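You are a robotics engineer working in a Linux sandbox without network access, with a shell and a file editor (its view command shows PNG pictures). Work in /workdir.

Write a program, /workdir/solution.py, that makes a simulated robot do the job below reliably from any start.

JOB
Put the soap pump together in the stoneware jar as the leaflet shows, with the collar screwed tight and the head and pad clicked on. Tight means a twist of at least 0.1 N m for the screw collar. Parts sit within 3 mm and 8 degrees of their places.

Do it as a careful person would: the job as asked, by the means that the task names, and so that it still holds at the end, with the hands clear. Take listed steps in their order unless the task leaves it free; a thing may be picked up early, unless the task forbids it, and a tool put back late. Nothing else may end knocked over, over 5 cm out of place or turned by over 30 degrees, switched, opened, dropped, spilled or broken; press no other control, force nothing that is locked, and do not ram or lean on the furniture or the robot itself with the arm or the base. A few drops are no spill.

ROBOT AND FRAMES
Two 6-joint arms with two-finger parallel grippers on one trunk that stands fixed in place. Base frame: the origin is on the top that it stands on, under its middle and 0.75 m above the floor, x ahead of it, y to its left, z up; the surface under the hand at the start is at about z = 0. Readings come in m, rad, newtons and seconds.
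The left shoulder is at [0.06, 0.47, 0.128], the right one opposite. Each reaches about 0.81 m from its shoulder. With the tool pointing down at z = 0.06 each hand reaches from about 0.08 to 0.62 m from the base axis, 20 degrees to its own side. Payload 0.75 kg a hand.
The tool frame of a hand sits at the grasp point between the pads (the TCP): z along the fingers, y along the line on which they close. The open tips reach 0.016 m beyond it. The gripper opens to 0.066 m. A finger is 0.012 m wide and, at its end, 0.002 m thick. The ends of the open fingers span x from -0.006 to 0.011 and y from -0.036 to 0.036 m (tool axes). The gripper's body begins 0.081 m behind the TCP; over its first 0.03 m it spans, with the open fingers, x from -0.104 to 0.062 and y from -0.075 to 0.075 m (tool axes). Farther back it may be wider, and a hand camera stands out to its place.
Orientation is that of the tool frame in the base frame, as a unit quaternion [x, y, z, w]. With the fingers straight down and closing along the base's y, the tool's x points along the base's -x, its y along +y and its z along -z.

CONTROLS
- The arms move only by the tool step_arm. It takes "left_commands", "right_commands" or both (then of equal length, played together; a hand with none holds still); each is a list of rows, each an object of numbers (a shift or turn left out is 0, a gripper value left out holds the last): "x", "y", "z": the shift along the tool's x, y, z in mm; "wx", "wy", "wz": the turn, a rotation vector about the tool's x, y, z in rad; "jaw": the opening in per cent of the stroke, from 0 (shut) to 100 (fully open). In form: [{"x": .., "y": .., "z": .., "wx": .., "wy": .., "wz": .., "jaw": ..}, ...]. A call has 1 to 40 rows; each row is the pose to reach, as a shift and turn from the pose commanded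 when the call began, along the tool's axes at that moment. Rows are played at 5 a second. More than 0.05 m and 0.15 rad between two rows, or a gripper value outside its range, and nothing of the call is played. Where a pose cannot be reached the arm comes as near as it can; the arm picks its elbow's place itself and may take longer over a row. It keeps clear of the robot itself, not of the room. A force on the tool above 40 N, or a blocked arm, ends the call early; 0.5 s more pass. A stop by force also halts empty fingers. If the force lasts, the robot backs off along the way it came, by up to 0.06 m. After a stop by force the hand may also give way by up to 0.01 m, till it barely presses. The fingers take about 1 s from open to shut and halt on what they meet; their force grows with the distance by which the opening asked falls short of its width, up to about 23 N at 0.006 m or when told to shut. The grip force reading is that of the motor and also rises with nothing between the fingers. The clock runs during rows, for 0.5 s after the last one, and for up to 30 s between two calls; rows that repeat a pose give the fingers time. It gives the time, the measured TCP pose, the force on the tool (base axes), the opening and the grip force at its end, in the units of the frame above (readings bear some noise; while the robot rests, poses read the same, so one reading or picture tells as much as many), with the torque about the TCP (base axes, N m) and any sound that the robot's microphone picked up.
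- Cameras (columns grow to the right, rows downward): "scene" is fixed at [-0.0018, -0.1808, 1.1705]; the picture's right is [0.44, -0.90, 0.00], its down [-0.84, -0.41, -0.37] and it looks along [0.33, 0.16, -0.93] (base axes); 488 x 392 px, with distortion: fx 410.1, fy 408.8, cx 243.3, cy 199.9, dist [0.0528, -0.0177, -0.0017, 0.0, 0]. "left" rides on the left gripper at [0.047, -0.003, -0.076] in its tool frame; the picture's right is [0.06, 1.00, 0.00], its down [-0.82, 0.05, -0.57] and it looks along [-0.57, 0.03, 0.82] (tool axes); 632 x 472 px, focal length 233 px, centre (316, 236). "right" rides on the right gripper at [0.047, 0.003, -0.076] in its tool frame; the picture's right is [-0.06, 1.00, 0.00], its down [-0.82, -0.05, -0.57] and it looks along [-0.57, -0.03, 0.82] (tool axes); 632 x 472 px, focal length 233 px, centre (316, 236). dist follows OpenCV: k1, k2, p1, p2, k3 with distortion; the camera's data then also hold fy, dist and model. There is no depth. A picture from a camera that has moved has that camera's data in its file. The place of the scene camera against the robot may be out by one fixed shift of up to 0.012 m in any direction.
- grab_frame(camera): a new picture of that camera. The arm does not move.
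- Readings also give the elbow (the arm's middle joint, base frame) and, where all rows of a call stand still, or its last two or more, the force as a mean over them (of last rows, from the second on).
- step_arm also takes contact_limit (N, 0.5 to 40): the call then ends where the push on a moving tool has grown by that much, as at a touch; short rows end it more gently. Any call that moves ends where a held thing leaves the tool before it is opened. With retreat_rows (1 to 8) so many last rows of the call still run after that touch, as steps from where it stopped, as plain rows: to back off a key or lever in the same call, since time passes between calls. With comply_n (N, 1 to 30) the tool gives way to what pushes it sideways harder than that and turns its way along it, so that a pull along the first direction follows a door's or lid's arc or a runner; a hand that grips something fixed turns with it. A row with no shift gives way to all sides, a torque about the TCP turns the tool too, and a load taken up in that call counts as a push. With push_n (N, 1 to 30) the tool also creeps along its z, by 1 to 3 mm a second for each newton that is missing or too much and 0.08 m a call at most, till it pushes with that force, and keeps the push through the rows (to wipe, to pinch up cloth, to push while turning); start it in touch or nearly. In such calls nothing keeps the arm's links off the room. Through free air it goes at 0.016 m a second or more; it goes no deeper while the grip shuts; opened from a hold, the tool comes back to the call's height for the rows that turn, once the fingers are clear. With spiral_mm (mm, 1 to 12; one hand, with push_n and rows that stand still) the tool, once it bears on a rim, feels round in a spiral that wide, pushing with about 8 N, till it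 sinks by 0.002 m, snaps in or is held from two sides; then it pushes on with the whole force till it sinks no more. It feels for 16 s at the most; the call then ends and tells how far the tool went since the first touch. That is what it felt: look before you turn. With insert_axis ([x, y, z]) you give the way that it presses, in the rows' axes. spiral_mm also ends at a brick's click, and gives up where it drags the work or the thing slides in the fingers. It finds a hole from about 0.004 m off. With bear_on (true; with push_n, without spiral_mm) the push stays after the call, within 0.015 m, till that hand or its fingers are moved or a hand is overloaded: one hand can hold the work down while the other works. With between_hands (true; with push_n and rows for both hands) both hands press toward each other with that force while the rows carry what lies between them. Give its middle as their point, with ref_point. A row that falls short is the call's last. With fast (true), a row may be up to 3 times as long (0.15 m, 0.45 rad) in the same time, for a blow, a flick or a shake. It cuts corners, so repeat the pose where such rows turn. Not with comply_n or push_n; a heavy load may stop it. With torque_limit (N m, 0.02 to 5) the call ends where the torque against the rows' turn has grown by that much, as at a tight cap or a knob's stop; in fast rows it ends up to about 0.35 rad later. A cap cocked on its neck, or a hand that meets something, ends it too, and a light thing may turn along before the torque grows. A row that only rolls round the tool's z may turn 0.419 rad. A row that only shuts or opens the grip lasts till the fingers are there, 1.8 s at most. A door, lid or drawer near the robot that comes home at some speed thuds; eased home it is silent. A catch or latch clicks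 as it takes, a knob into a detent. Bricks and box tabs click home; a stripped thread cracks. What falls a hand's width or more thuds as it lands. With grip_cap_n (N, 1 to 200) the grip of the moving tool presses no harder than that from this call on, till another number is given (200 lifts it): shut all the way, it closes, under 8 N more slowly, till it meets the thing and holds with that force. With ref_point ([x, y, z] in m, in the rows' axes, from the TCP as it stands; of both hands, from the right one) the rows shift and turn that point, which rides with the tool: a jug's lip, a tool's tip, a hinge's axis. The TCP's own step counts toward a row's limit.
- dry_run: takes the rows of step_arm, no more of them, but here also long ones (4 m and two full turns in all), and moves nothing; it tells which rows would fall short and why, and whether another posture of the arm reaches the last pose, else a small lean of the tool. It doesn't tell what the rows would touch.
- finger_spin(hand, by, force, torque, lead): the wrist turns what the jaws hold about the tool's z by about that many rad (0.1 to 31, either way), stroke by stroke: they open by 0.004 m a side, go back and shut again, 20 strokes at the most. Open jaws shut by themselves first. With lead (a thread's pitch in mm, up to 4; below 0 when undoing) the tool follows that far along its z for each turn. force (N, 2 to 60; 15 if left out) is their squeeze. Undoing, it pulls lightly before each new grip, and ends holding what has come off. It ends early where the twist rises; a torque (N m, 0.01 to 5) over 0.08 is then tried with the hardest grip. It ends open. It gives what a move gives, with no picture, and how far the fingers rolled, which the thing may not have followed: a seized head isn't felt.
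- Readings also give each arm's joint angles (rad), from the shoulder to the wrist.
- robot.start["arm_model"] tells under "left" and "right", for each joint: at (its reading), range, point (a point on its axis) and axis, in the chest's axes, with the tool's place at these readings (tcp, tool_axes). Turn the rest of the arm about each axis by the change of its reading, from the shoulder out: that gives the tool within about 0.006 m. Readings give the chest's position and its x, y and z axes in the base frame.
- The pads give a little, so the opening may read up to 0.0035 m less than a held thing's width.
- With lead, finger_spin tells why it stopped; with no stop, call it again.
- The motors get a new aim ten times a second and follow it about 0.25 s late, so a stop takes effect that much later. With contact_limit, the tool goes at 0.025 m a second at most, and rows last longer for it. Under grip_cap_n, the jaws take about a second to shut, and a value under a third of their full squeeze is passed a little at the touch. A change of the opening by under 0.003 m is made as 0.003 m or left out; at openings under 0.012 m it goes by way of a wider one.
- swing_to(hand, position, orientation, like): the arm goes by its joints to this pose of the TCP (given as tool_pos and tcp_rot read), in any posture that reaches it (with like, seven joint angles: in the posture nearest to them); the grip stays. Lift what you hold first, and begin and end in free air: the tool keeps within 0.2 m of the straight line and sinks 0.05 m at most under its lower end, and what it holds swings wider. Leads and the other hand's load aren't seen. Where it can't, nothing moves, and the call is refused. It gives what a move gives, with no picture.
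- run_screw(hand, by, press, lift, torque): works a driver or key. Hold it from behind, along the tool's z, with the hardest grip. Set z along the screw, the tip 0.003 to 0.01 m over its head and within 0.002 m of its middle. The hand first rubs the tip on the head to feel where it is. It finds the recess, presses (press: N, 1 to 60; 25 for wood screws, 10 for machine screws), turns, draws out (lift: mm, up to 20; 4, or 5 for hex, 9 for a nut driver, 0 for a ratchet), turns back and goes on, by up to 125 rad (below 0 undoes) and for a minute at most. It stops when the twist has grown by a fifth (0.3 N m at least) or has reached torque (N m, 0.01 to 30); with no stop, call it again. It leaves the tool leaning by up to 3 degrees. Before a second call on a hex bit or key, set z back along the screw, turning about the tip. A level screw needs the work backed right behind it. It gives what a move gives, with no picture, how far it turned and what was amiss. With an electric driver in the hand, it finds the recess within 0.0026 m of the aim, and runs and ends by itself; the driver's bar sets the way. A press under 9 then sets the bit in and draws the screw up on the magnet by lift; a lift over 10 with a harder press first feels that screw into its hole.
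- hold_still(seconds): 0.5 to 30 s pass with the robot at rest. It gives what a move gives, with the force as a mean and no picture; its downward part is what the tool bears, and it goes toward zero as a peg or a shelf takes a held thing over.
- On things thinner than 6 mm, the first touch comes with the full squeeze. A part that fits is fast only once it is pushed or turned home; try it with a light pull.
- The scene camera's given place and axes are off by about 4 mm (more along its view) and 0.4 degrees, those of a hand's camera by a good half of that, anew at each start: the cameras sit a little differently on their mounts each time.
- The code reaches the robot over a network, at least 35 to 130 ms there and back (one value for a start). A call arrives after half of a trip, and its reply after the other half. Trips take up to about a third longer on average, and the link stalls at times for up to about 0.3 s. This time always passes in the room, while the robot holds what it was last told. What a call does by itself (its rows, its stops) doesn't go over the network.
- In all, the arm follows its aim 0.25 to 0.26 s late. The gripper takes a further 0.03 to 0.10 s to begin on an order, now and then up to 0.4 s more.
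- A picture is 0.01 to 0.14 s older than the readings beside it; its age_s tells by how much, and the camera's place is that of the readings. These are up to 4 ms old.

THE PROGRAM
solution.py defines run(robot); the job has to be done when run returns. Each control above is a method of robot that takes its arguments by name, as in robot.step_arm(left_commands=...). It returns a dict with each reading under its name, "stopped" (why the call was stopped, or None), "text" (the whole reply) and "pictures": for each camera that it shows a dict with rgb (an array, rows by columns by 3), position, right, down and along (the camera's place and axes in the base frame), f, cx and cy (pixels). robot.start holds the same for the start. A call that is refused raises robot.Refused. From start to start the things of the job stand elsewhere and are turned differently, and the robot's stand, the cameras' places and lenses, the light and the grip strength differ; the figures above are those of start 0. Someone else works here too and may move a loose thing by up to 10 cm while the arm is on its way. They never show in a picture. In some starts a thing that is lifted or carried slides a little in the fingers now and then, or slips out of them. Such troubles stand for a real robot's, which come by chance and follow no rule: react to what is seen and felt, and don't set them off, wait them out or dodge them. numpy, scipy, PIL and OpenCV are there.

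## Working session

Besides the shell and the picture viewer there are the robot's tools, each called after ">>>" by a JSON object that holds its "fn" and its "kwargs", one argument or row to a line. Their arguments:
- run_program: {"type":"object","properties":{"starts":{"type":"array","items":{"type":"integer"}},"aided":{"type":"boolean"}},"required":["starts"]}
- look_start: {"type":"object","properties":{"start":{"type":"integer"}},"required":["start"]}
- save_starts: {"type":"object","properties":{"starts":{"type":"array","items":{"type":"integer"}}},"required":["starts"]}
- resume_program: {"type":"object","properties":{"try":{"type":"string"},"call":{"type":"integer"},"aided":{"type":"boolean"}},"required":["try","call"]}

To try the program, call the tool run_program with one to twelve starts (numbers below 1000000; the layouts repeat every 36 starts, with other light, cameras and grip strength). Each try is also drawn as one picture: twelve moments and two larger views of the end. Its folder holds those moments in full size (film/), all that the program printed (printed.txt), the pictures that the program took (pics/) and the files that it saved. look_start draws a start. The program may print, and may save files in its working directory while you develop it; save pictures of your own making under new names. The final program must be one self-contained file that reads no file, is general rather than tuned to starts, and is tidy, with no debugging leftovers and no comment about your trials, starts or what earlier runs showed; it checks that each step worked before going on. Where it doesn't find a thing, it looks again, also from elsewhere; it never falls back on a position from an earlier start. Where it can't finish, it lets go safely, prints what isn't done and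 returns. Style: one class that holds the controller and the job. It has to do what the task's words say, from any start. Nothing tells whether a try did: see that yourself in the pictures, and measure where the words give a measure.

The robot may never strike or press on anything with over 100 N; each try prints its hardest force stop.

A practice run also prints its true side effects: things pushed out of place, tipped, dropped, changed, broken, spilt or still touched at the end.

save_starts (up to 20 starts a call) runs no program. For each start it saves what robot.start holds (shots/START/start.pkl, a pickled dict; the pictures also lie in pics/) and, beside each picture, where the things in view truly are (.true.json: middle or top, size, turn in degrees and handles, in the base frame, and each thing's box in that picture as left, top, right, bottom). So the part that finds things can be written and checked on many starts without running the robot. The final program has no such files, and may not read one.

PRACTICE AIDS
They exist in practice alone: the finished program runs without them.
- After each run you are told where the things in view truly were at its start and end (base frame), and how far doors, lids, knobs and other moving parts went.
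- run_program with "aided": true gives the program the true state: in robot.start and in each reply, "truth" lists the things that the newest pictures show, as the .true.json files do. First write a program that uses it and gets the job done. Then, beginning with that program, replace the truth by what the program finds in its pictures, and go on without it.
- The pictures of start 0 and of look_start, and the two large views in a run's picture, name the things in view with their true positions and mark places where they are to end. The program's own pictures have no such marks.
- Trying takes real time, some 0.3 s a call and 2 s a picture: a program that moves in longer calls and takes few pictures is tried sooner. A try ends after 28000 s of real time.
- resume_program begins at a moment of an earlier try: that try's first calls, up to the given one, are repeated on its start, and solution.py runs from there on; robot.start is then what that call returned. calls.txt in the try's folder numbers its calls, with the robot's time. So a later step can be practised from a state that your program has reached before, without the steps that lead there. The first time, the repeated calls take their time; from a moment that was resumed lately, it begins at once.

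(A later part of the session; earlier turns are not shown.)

```bash
cd /workdir && ls && wc -l src/*.py && cat tools/build.py && cat tools/stub.py
```

```text
final_candidate.py
pics
runs
shots
solution.py
src
src_026
src_old
start0
tools
view
   302 src/arm.py
   148 src/dev.py
    36 src/devlib.py
    85 src/exp.py
   304 src/find.py
   355 src/geom.py
   513 src/job.py
   107 src/parts.py
  1850 total
"""Concatenate src/*.py into one solution file: python tools/build.py [out]"""
import sys,re
S='/workdir/src/'
def after(n): return open(S+n+'.py').read().split('#--\n',1)[1].rstrip('\n')+'\n'
t=open(S+'geom.py').read().rstrip('\n')+'\n\n\n'+after('parts')
t+='\n\n# ---------------------------------------------------------------- the controller\n\nclass PumpBuilder:\n    """Calibrates the left arm by its hand camera, finds the parts and builds them into the jar one by one."""\n\n'
t+=after('arm')+'\n'+after('find')+'\n'+after('job')+'\n\ndef run(robot):\n    PumpBuilder(robot).run()\n'
out=sys.argv[1] if len(sys.argv)>1 else '/workdir/solution.py'
open(out,'w').write(t); compile(t,out,'exec'); print(out,t.count('\n'),'lines')
import sys; sys.path.insert(0,'/workdir/src')
from dev import go
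def run(robot): go(robot)
```

```bash
cd /workdir && cat src/job.py
```

```text
from find import *
class Job(Find):
#--
    # ------------------------------------------------------------ planning grasps

    def over_jar(self, height, yaw=0):
        return pose(self.jar.T[:3, 3] + UP * height) @ turned(yaw)

    def base_of(self, part):
        return self.parts.get(part.base, self.jar)

    def mouth_of(self, part):
        """The middle of the top of what the part goes into or onto."""
        return apply(self.base_of(part).T, UP * self.base_of(part).height)

    def reach_costs(self, tools):
        """How awkward each series of tool poses (along the first axis) is for the arm; infinite if out of reach."""
        q = self.joints_for(tools)
        comfort = np.where(np.ptp(q, axis=0).max(-1) < 1, self.comfort(q).min(0), -1)
        cost = 4 * np.maximum(.15 - comfort, 0) + .2 * np.abs(q[0, ..., 3]) + .03 * np.abs(q[0] - self.q).sum(-1)
        return np.where(comfort > 0, cost + 40 * self.overhang(tools[-1]), np.inf)

    def placing_costs(self, part, hold, yaws):
        """For each yaw, how awkward it is to set the part on the jar in a given hold."""
        ends = [[pose(self.mouth_of(part) + UP * height) @ turned(yaw) @ hold for yaw in yaws] for height in (.014, -part.lead)]
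        return self.reach_costs(np.array(ends))

    def building_costs(self, part):
        """For each style of hold, how awkward it is to build the part in with it."""
        if part.name == 'ball':
            return np.zeros(len(part.leans))
        tools = pose(self.mouth_of(part) - UP * max(part.lead - 6 * MM, .7 * part.lead)) @ part.holds[0]
        clear = (self.clearance(tools, part.width + .01, self.built(part)) > 0) & (np.abs(part.leans) < 1.6)
        by_lean = {lean: self.placing_costs(part, hold, angles(15)).min() for lean, hold in dict(zip(part.leans[clear], part.holds[0, clear])).items()}
        return np.array([by_lean[lean] + 1.5 * lean ** 2 + max(-lean, 0) if fits else np.inf for lean, fits in zip(part.leans, clear)])

    def grasp_costs(self, part, T):
        """For each hold, how awkward it is to take or leave the part at pose T with it."""
        tools = T @ part.holds
        slant = np.pi - tilt(tools)
        costs, usable = np.full(slant.shape, np.inf), (slant < 1.05) & ~part.fouls
        tools, slant = tools[usable], slant[usable]
        cost = self.reach_costs(np.array([tools @ HOVER, raised(tools, .05), tools])) + slant ** 2
        things = self.known(part) + [variant(part, T)] * (not part.aside)
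        reached = np.isfinite(cost)
        room = np.min([self.clearance(way, self.opening_for(part), things)
                       for way in (tools[reached], tools[reached] @ pose(-UP * .015), raised(tools[reached], .02))], 0)
        cost[reached] += np.where(room > -MM, np.maximum(2.5 * MM - room, 0) / (2 * MM), np.inf)
        costs[usable] = cost
        return costs + .3 * part.shallow

    @staticmethod
    def opening_for(part):
        return part.width + (9 if part.aside else 12) * MM

    def like_poses(self, part, T):
        """The poses that are the same as T for the part: the spring and the sleeve have no top."""
        flip = pose(UP * part.height) @ turned(np.pi, 0)
        return [T, T @ flip] if part.name in ('spring', 'sleeve') else [T]

    def plan_grasp(self, part):
        """The hold in which to take the part; also where to set it down again, if that hold won't do for building."""
        building = self.building_costs(part)
        part.T, taking = min(((T, self.grasp_costs(part, T)) for T in self.like_poses(part, part.T)),
                             key=lambda option: ((option[1] + building).min(), tilt(option[0])))
        if np.isfinite((taking + building).min()):
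            return part.holds.reshape(-1, 4, 4)[(taking + building).argmin()], None
        for spot in self.free_spots(part):
            plans = [self.plan_regrasp(part, taking, building, self.laid(part, turn, spot)) for turn in self.ways_to_rest(part)]
            cost, hold, rest = min(plans, key=lambda plan: plan[0])
            if np.isfinite(cost):
                return hold, rest
        raise RuntimeError('the %s cannot be grasped where it lies' % part.name)

    def plan_regrasp(self, part, taking, building, T):
        """Cost, first hold and the tool pose for letting go, if the part is set down at pose T to be grasped anew."""
        leaving = self.grasp_costs(part, T)
        both = taking + (leaving if part.keyed else leaving.min(0))
        spin, style = np.unravel_index(both.argmin(), both.shape)
        rest = T @ part.holds[spin if part.keyed else leaving[:, style].argmin(), style]
        return both.min() + (leaving + building).min(), part.holds[spin, style], rest

    def ways_to_rest(self, part):
        """Turns in which the part may be set down: upright unless it is slender, on its side unless it is flat."""
        upright = [turned(spin) for spin in angles(90 if part.keyed else 360)] * (part.name not in ('tube', 'barrel', 'head'))
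        lying = [turned(spin) @ turned(side, 0) for spin in angles(60) for side in (np.pi / 2, -np.pi / 2)[:1 + part.keyed]]
        return upright + lying * (part.name not in ('ball', 'seal', 'pad'))

    def free_spots(self, part):
        """Places on the board with room for setting the part down, the handiest first."""
        spots = apply(self.board.T, np.mgrid[-.1:.101:.01, -.16:.161:.01, .01:.011].reshape(3, -1).T)
        room = gap_to(self.known(part)[1:] + [Record(shape=BOARD[1:], T=self.board.T)], spots)
        value = (np.minimum(room, .045) + .3 * np.minimum(gap_to([self.jar], spots + UP * .03), .08)
                 - .1 * np.abs(np.linalg.norm(spots - self.pivots[1], axis=1) - .38))
        return [spots.reshape(21, 33, 3)[index] for index in peaks(value.reshape(21, 33), 3, 4)]

    # ------------------------------------------------------------ taking and leaving

    def fetch(self, part):
        """Pick the part up in a hold in which it can be built in."""
        for _ in range(7):
            if part.T is None:
                self.locate(part)
            hold, rest = self.plan_grasp(part)
            planned = part.T @ hold
            self.jaw = self.opening_for(part) / FULL_OPENING * 100
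            self.travel(planned @ HOVER)
            view = self.look()
            self.check_jar(view)
            if not self.confirm(part, view):
                part.since = self.looks - 1
                self.locate(part)
            elif (np.abs(offset(part.T @ hold, planned)) < np.repeat([3 * MM, .15], 3)).all():
                self.grasp(part, hold)
                if rest is None:
                    return
                self.set_down(rest)
        raise RuntimeError('the %s could not be picked up' % part.name)

    def grasp(self, part, hold):
        tool = part.T @ hold
        self.follow(self.line_to(tool @ pose(-UP * .015)))
        self.move(tool, 1.1 * MM, 1, 4)
        self.set_jaw(0)
        part.since, part.on_jar, self.held = self.looks, False, part
        part.grip = inv(self.tool) @ part.T
        part.grip[1] = inv(hold)[1]
        u, _, v = np.linalg.svd(part.grip[:3, :3])
        part.grip[:3, :3] = u @ v
        if part.name == 'ball':
            part.grip = pose(apply(part.grip, part.middle)) @ TOOL_DOWN @ pose(-part.middle)
        if not self.holds(part):
            raise RuntimeError('the fingers missed the %s' % part.name)
        self.move(raised(self.tool, .05))

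    def set_down(self, tool):
        self.travel(raised(tool, .03))
        self.move(raised(tool, MM), 1.5 * MM, 1, 3)
        self.let_go()

    def put_away(self):
        """Set the held part down on a free place of the board, in whichever way its hold allows."""
        part = self.held
        for spot in self.free_spots(part):
            tools = np.array([self.laid(part, turn @ turned(spin), spot) for turn in self.ways_to_rest(part)
                              for spin in angles(360 if part.keyed else 30)]) @ inv(part.grip)
            costs = self.reach_costs(np.array([raised(tools, .03), tools])) + (np.pi - tilt(tools)) ** 2
            costs[self.clearance(tools, self.opening_for(part)) < -MM] = np.inf
            if np.isfinite(costs.min()):
                return self.set_down(tools[costs.argmin()])
        raise RuntimeError('there is no place for the %s' % part.name)

    def let_go(self):
        """Open the fingers and draw them back."""
        part, tool = self.held, self.tool
        part.T, part.since, self.held = tool @ part.grip, self.looks, None
        self.set_jaw(self.opening_for(part))
        self.withdraw(tool)

    def withdraw(self, tool):
        """Draw the fingers back along their length until they are well clear, as far as that is in reach."""
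        ways = np.array([tool @ pose(-UP * back) for back in np.arange(.01, .081, .01)])
        path = self.joints_for(ways, self.q)
        reached = np.cumprod(self.comfort(path) > -.07).sum()
        beside = np.cumprod(self.clearance(ways, FULL_OPENING / 8) < .01).sum()
        if reached:
            self.follow(path[:min(reached, max(beside + 1, 2))])

    def fit_held(self, view):
        """Measure how the part sits in the fingers; it may have slid."""
        part, pinch = self.held, view.tool @ pose(TIP - UP * 4 * MM)
        turn = (part.name != 'ball') + 1e-4
        T, others = view.tool @ part.grip, self.built()
        firm = spread_about(pinch, [.5 * MM, .25 * MM, .25 * MM, .005 * turn, .02 * turn, .02 * turn], T)
        loose = spread_about(pinch, [3 * MM, .7 * MM, 3 * MM, .02 * turn, .2 * turn, .1 * turn], T)
        guess = fit(variant(part, T), [view], firm, others, (4, 2), 2)
        slid = best_of(fit(variant(part, nudged(T, step)), [view], loose, others, spacing=2)
                       for step in self.random.multivariate_normal(np.zeros(6), loose, 12))
        part.grip = inv(view.tool) @ (slid if slid.score > guess.score + .08 else guess).T

    # ------------------------------------------------------------ setting parts on the jar

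    def put_on(self, part):
        """Carry the held part to the jar, measure it and its base side by side, lead it in and let go."""
        yaws = self.front + angles(10, -180, 180)
        costs = self.placing_costs(part, inv(part.grip), yaws) + self.random.random(len(yaws)) * .3
        if part.keyed:
            costs += np.minimum(np.abs(yaws - self.front) * 8, 1.5)
        if np.isinf(costs.min()):
            raise RuntimeError('the %s cannot be built in as it is held' % part.name)
        turn, part.clicks = turned(yaws[costs.argmin()]), self.clicks
        self.travel(self.beside_mouth(part, turn))
        view = self.look()
        self.check_jar(view)
        self.fit_held(view)
        base = self.base_of(part)
        if base is not self.jar:
            fit(base, [view], [.4 * MM] * 3 + [.02, .02, .02], self.built(base) + [variant(part, view.tool @ part.grip)], (5, 3, 2), 2)
        self.lead_in(part, turn)
        part.on_jar, part.pressed, part.turns, part.tight = True, 0, 0, False
        self.let_go()

    def beside_mouth(self, part, turn):
        """Tool pose that holds the part a little above and beside its base, where it hides the least of that."""
        mouth = self.mouth_of(part)
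        rim = mouth + np.array([apply(turned(angle), np.array([8 * MM if part.base == 'piston' else .016, 0, 0])) for angle in angles(30)])
        places = np.array([pose(mouth + (far * np.cos(angle), far * np.sin(angle), .012)) @ turn
                           for far in (.015, .025, .035) for angle in angles(30)])
        tools, costs = places @ inv(part.grip), []
        for T, tool in zip(places, tools):
            eye, hand = apply(tool, MOUNT[:3, 3]), Record(shape=finger_shape(self.opening, 2), T=tool)
            hidden = np.isfinite(hits([variant(part, T), hand], eye, unit(rim - eye)))
            costs.append(hidden.mean() + 10 * np.linalg.norm(T[:3, 3] - mouth))
        return tools[np.argmin(costs + 5 * (self.comfort(self.joints_for(tools)) < 0) + 5 * (self.clearance(tools, self.opening) < .005))]

    def lead_in(self, part, turn):
        """Lower the held part step by step; where it stands on a rim, lift it a little and try just beside.

        The tries spread most along the finger pads, as the picture shows the part's place least well that way."""
        mouth, hold = self.mouth_of(part), inv(part.grip)
        drift, across = (self.jar.T[:3, 3] - mouth) * (1, 1, 0), (turn @ hold)[:3, 1]

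        def tool_at(depth, jams=0):
            beside = np.sqrt(jams) * MM * (1.1 * np.cos(2.4 * jams) * np.cross(across, UP) + .5 * np.sin(2.4 * jams) * across)
            return pose(mouth - UP * depth + drift * np.clip(depth / .04, 0, 1) + beside) @ turn @ hold

        depths = part.lead - np.arange(7) * MM
        room = self.clearance(np.array([tool_at(depth) for depth in depths]), self.opening_for(part), self.built())
        lead = depths[np.argmax(np.r_[room[:-1] > .5 * MM, True])]
        self.move(tool_at(-9 * MM))
        self.move(tool_at(-2.5 * MM), part.aim)
        goal, jams = -MM, 0
        while jams < 8:
            goal = min(min(goal + 5 * MM, lead) if goal < lead else goal + 3 * MM, max(goal + MM, self.depth_of(part) + 6.5 * MM))
            self.follow(self.line_to(tool_at(goal, jams), 3 * MM), free=False)
            if goal - self.depth_of(part) > 5.5 * MM and part.force and not part.aside and self.depth_of(part) > MM:
                self.shove(part, lambda depth: tool_at(depth, jams), lead)
            if self.depth_of(part) > lead - 1.5 * MM:
                return
            if goal - self.depth_of(part) > 5.5 * MM:
                goal, jams = self.depth_of(part) - 2 * MM, jams + 1
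                self.move(tool_at(goal, jams), .6 * MM, tries=2)
        self.move(tool_at(-.012))
        raise RuntimeError('the %s would not go in' % part.name)

    def depth_of(self, part):
        return (self.mouth_of(part) - (self.tool @ part.grip)[:3, 3])[2]

    def shove(self, part, tool_at, lead):
        """Push the held part gently on through a snug fit, making up for the give of the joints so that it stays in line."""
        for _ in range(25):
            aim = self.aim + self.joints_for(tool_at(self.depth_of(part) + 3.5 * MM), self.q) - self.q
            if np.isnan(aim).any() or not self.send([(self.aim + aim) / 2, aim]) or self.push > 13 or self.depth_of(part) > lead - MM:
                break
        self.relax()

    def relax(self):
        """Stop pushing where the hand is."""
        self.send(self.spaced([self.q - self.lag.mean(0)]) + [self.q - self.lag.mean(0)])

    # ------------------------------------------------------------ pressing, screwing and turning

    def upright_tool(self, part, point, turn=0):
        """The handiest upright tool pose with its TCP at a point that can also turn so far.

        The fingers keep clear of a tab or spout, and close along the slope of a part that sits askew."""
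        yaws = angles(15)
        if part.keyed or tilt(part.T) > .05:
            across = heading(part.T) if part.keyed else np.arctan2(part.T[0, 2], -part.T[1, 2])
            yaws = across + np.r_[-.3, 0, .3, np.pi - .3, np.pi, np.pi + .3]
        tools = np.array([[pose(point + UP * height) @ turned(yaw) @ TOOL_DOWN for yaw in yaws] for height in (.02, 0)])
        costs = self.reach_costs(tools) + .1 * self.random.random(len(yaws)) * (part.pressed > 0)
        costs[np.abs(np.nan_to_num(self.joints_for(tools[1]))[:, 5] + turn) > self.limits[5, 1] - .1] = np.inf
        if np.isinf(costs.min()):
            raise RuntimeError('the %s is out of reach' % part.name)
        return tools[1, costs.argmin()]

    def bearing_down(self, start, force):
        """Aim at which the hand bears down with about a force, where it has got to on the vertical through joint angles start."""
        tool = self.chain(start).tool
        q = self.joints_for(raised(tool, (self.tool - tool)[2, 3]), start)
        jacobian = self.chain(q).jacobian
        way = np.clip(np.linalg.solve(jacobian, -np.eye(6)[2]), -1, 1)
        return q - self.lag.mean(0) - way * (self.lag[1] - self.lag[0]) / 2 - jacobian[2] * force / JOINT_STIFFNESS

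    def press(self, part):
        """Press the part home with the finger tips, harder and harder until it clicks or sits."""
        opening, height = part.press
        tool = self.upright_tool(part, apply(part.T, UP * height)) @ pose(-TIP)
        seat = self.over_jar(part.seat + height)[2, 3] + (1.8 - 3 * part.pressed) * MM
        self.jaw = opening / FULL_OPENING * 100
        self.travel(raised(tool, part.height - height + .01))
        self.move(raised(tool, 2.5 * MM), MM)
        self.follow(path := self.line_to(tool), free=False)
        for force in np.arange(3, 40, 3.5):
            aim = self.bearing_down(path[-1], force)
            going = self.send(list(np.linspace(self.aim, aim, 4)[1:]) + [aim] * 2)
            home = self.clicks > part.clicks if part.snaps else self.push > 12 and apply(self.tool, TIP)[2] < seat
            if home or not going or self.push > (part.force or 12) + 2 * min(part.pressed, 2):
                break
        part.T, part.pressed = raised(part.T, min((self.tool - tool)[2, 3], 0)), part.pressed + 1
        self.withdraw(raised(tool, (self.tool - tool)[2, 3]))

    def take_on_axis(self, part, tool):
        """Close the fingers on a part on the jar, with the wrist's roll axis along the part's."""
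        self.move(tool, .7 * MM)
        self.set_jaw(0)
        if not self.holds(part):
            raise RuntimeError('the fingers missed the %s' % part.name)

    def rolled(self, aim, roll):
        """The aim with the wrist's last joint led to a roll."""
        return np.r_[aim[:5], roll - self.lag[int(roll > self.q[5]), 5]]

    def twist_at(self, aim):
        """Turn on to an aim; gives the torque that then acts against turning clockwise."""
        if not self.send(self.spaced([aim])):
            raise RuntimeError('the wrist was stopped: %s' % self.reading['stopped'])
        return self.reading['left_ft_torque'][2]

    def around_collar(self, part, roll=None):
        """Joint angles at which the fingers stand around the collar; left free, the roll lets them set it upright."""
        q = self.joints_for(self.upright_tool(part, np.r_[self.jar.T[:2, 3], part.T[2, 3] + .014 + TIP[2]]))
        q[5] = roll or (WIDEST_ROLL - (WIDEST_ROLL - q[5]) % np.pi if tilt(part.T) > .05 else WIDEST_ROLL)
        return q

    def screw(self, part):
        """Turn the collar down stroke by stroke, seeing each time where the jar stands, until it is tight."""
        opening, q = self.opening_for(part) + 4 * MM, self.around_collar(part)
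        self.jaw = opening / FULL_OPENING * 100
        self.travel(raised(self.chain(q + np.eye(6)[5] * .2).tool, .055))
        free = [self.twist_at(self.rolled(self.aim, roll)) for roll in self.q[5] - .1 * np.arange(1, 6)]
        for _ in range(5):
            self.follow(self.line_to(self.chain(q).tool) if abs(q[5] - self.q[5]) < 1 else [q])
            self.check_jar(self.look())
            q = self.around_collar(part, q[5])
            self.take_on_axis(part, self.chain(q).tool)
            height, part.tight = self.tool[2, 3], self.stroke(q, free)
            part.T = self.over_jar(max((part.T - self.jar.T)[2, 3] + self.tool[2, 3] - height, part.seat))
            self.relax()
            self.set_jaw(opening)
            self.doubt_jar(2 * MM)
            if part.tight:
                break
            q = self.around_collar(part, WIDEST_ROLL)
        self.withdraw(self.tool)

    def stroke(self, start, free):
        """Turn on in small steps, bearing down so that the jar stays put; tells whether the twist rose well over the free ones."""
        roll, rises = self.q[5], 0
        while roll > .1 - WIDEST_ROLL - rises and rises < 2:
            roll -= .05 if rises else .2
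            twist = self.twist_at(self.rolled(self.bearing_down(start, 5), roll))
            rises = rises + 1 if twist > np.median(free) + TIGHT_TWIST else 0
            free += [twist] * (not rises)
        return rises > 0

    def turn_to_front(self, part):
        """Take the sleeve or the head from above and turn it to the jar's front; the sleeve is taken low, clear of the head."""
        angle, opening = wrapped(self.front - heading(part.T)), self.opening_for(part)
        tool = self.upright_tool(part, apply(part.T, UP * ((-3 if part.name == 'sleeve' else 19) * MM + TIP[2])), angle)
        top = max(apply(thing.T, UP * thing.height)[2] for thing in self.built())
        self.jaw = opening / FULL_OPENING * 100
        self.travel(raised(tool, top + .01 - apply(tool, TIP)[2]))
        self.take_on_axis(part, tool)
        start, aim = self.q[5], self.rolled(self.q - self.lag.mean(0), self.q[5] + angle)
        self.send(self.spaced([aim]) + [aim])
        part.T, part.turns = part.T @ turned(self.q[5] - start), part.turns + 1
        self.relax()
        self.set_jaw(opening)
        self.withdraw(self.tool)

    # ------------------------------------------------------------ checking

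    def inspect(self, part):
        """Look at the part on the jar from two sides and note its pose; tells whether it is there."""
        if part.sunk:
            bore = self.look_into_barrel()
            shown = np.abs(bore - self.bore).max() > .15
            part.T, self.bore = self.over_jar(part.seat), bore if shown else self.bore
            return shown
        self.check_jar(first := self.look())
        views = [first, self.look_at(self.over_jar(part.seat + part.height)[:3, 3], .04, (.6, -.6))]
        self.check_jar(views[1])
        seat = pose(np.r_[self.base_of(part).T[:2, 3], self.over_jar(part.seat)[2, 3]]) @ turned(heading(part.T))
        starts = [raised(seat, rise) for rise in np.linspace(0, np.clip((part.T - seat)[2, 3], 0, .06), 4)]
        lean = min(MM / part.height, .05)
        guess = best_of(self.match(part, T, views, (.5 * MM, .5 * MM, 2.5 * MM), (lean, lean, .1), (6, 3, 2), False) for T in starts)
        shown = guess.edges > .35 and guess.contrast > .12 and guess.edges + guess.contrast > .62
        part.T = guess.T if shown else part.T
        return shown

    def look_into_barrel(self):
        view = self.look_at(self.mouth_of(self.parts['tube']), .04, (0.,))
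        self.check_jar(view)
        return self.bore_profile(view)

    def fell_off(self, part):
        """Tells whether the part, which is not seen on the jar, lies on the table."""
        placed, part.on_jar, part.since = part.T, False, self.looks - 2
        with suppress(RuntimeError):
            self.locate(part, 6)
            return True
        part.T, part.on_jar = placed, True
        return False

    def finish(self, part):
        """Do the next thing that the part needs after it is set on the jar; tells whether it needed nothing more."""
        rise = part.T[2, 3] - self.over_jar(part.seat)[2, 3]
        if part.snaps:
            home = self.clicks > part.clicks or part.pressed > 1 and rise < 1.2 * MM
        else:
            home = rise < 2.5 * MM and (not part.force or part.pressed > (tilt(part.T) > .07))
        if part.keyed and not self.front_seen:
            self.find_front()
        elif part.keyed and abs(wrapped(self.front - heading(part.T))) > np.radians(3 + min(part.turns, 2)):
            self.turn_to_front(part)
        elif part.name == 'collar' and not (home and part.tight):
            self.screw(part)
        elif not home:
            self.press(part)
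        else:
            return True
        return False

    # ------------------------------------------------------------ the job

    def begin(self):
        """Find the board and the jar, calibrate the arm by them, and find the parts."""
        scene = self.find_board(make_view(self.robot.start['pictures']['scene']))
        self.board, self.jar = Record(name='board', shape=BOARD, T=scene.board.T), Record(name='jar', shape=JAR, T=scene.jar.T, height=.118)
        self.given_mount = inv(self.chain(self.q, False).tool) @ make_view(self.robot.start['pictures']['left']).T
        self.swing(self.best_overview(0)[1])
        for _ in range(7):
            with suppress(RuntimeError):
                self.survey()
        self.mount, self.jar.T = self.find_mount(self.views), scene.jar.T
        self.begin_calibration()
        for view in self.views:
            self.calibrate(view)
        self.white = self.board_colour(self.views[0])
        with suppress(RuntimeError):
            self.check_jar(self.views[-1])
        for part in sorted(self.parts.values(), key=lambda part: part.colour in ('black', 'steel')):
            with suppress(RuntimeError):
                self.locate(part, 4)

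    def assemble(self, part):
        """Build one part in, going back as far as need be whenever something goes wrong; tells whether it was seen to be home."""
        for _ in range(8):
            try:
                if part.keyed and not self.front_seen:
                    self.find_front()
                if part.sunk and self.bore is None:
                    self.bore = self.look_into_barrel()
                if not part.on_jar and not self.held:
                    self.fetch(part)
                if self.held:
                    self.put_on(part)
                for _ in range(6):
                    seen = self.inspect(part) or self.inspect(part)
                    if not seen and self.fell_off(part):
                        raise RuntimeError('the %s fell off' % part.name)
                    if self.finish(part):
                        return seen
                return False
            except (RuntimeError, ValueError, self.robot.Refused) as trouble:
                print('Trying again, as %s.' % trouble)
                with suppress(RuntimeError, ValueError, self.robot.Refused):
                    self.recover(part)
        raise RuntimeError('the %s could not be built in' % part.name)

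    def recover(self, part):
        """Get clear after a step went wrong; a part that has left the fingers is sought on the jar first if it was near."""
        self.send([self.aim] * 4)
        if self.held and self.holds(part):
            self.follow(self.way_up(self.q, self.tool[2, 3] + .05))
            part.tries += 1
            if part.tries % 3 == 0:
                self.put_away()
            return
        lost, self.held = self.held, None
        if lost:
            part.T, part.since = self.tool @ part.grip, self.looks
        if self.opening < self.opening_for(part) and (lost or self.jaw == 0):
            self.set_jaw(max(self.opening + 8 * MM, self.opening_for(part)))
        self.withdraw(self.tool)
        if lost:
            part.on_jar = np.linalg.norm((part.T - self.jar.T)[:2, 3]) < .04 and self.inspect(part)
            if not part.on_jar:
                self.locate(part)

    def leave(self):
        """Set down whatever is in the hand and lift the hand clear."""
        if self.held:
            with suppress(RuntimeError, ValueError):
                self.put_away()
        self.follow(self.way_up(self.q, .3))

    def run(self):
        """The sleeve and the head are gone over a second time, as turning the one may take the other along."""
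        names = list(self.parts)
        done = dict.fromkeys(names, False)
        try:
            self.begin()
            for name in names[:-1] + names[-3:]:
                done[name] = self.assemble(self.parts[name])
        except (RuntimeError, ValueError, self.robot.Refused) as trouble:
            print('Giving up, as %s.' % trouble)
        with suppress(RuntimeError, ValueError, self.robot.Refused):
            self.leave()
        left = [name for name in names if not done[name]]
        print('Not done, or not seen to be home: %s.' % ', '.join(left) if left else 'The soap pump is put together.')
```

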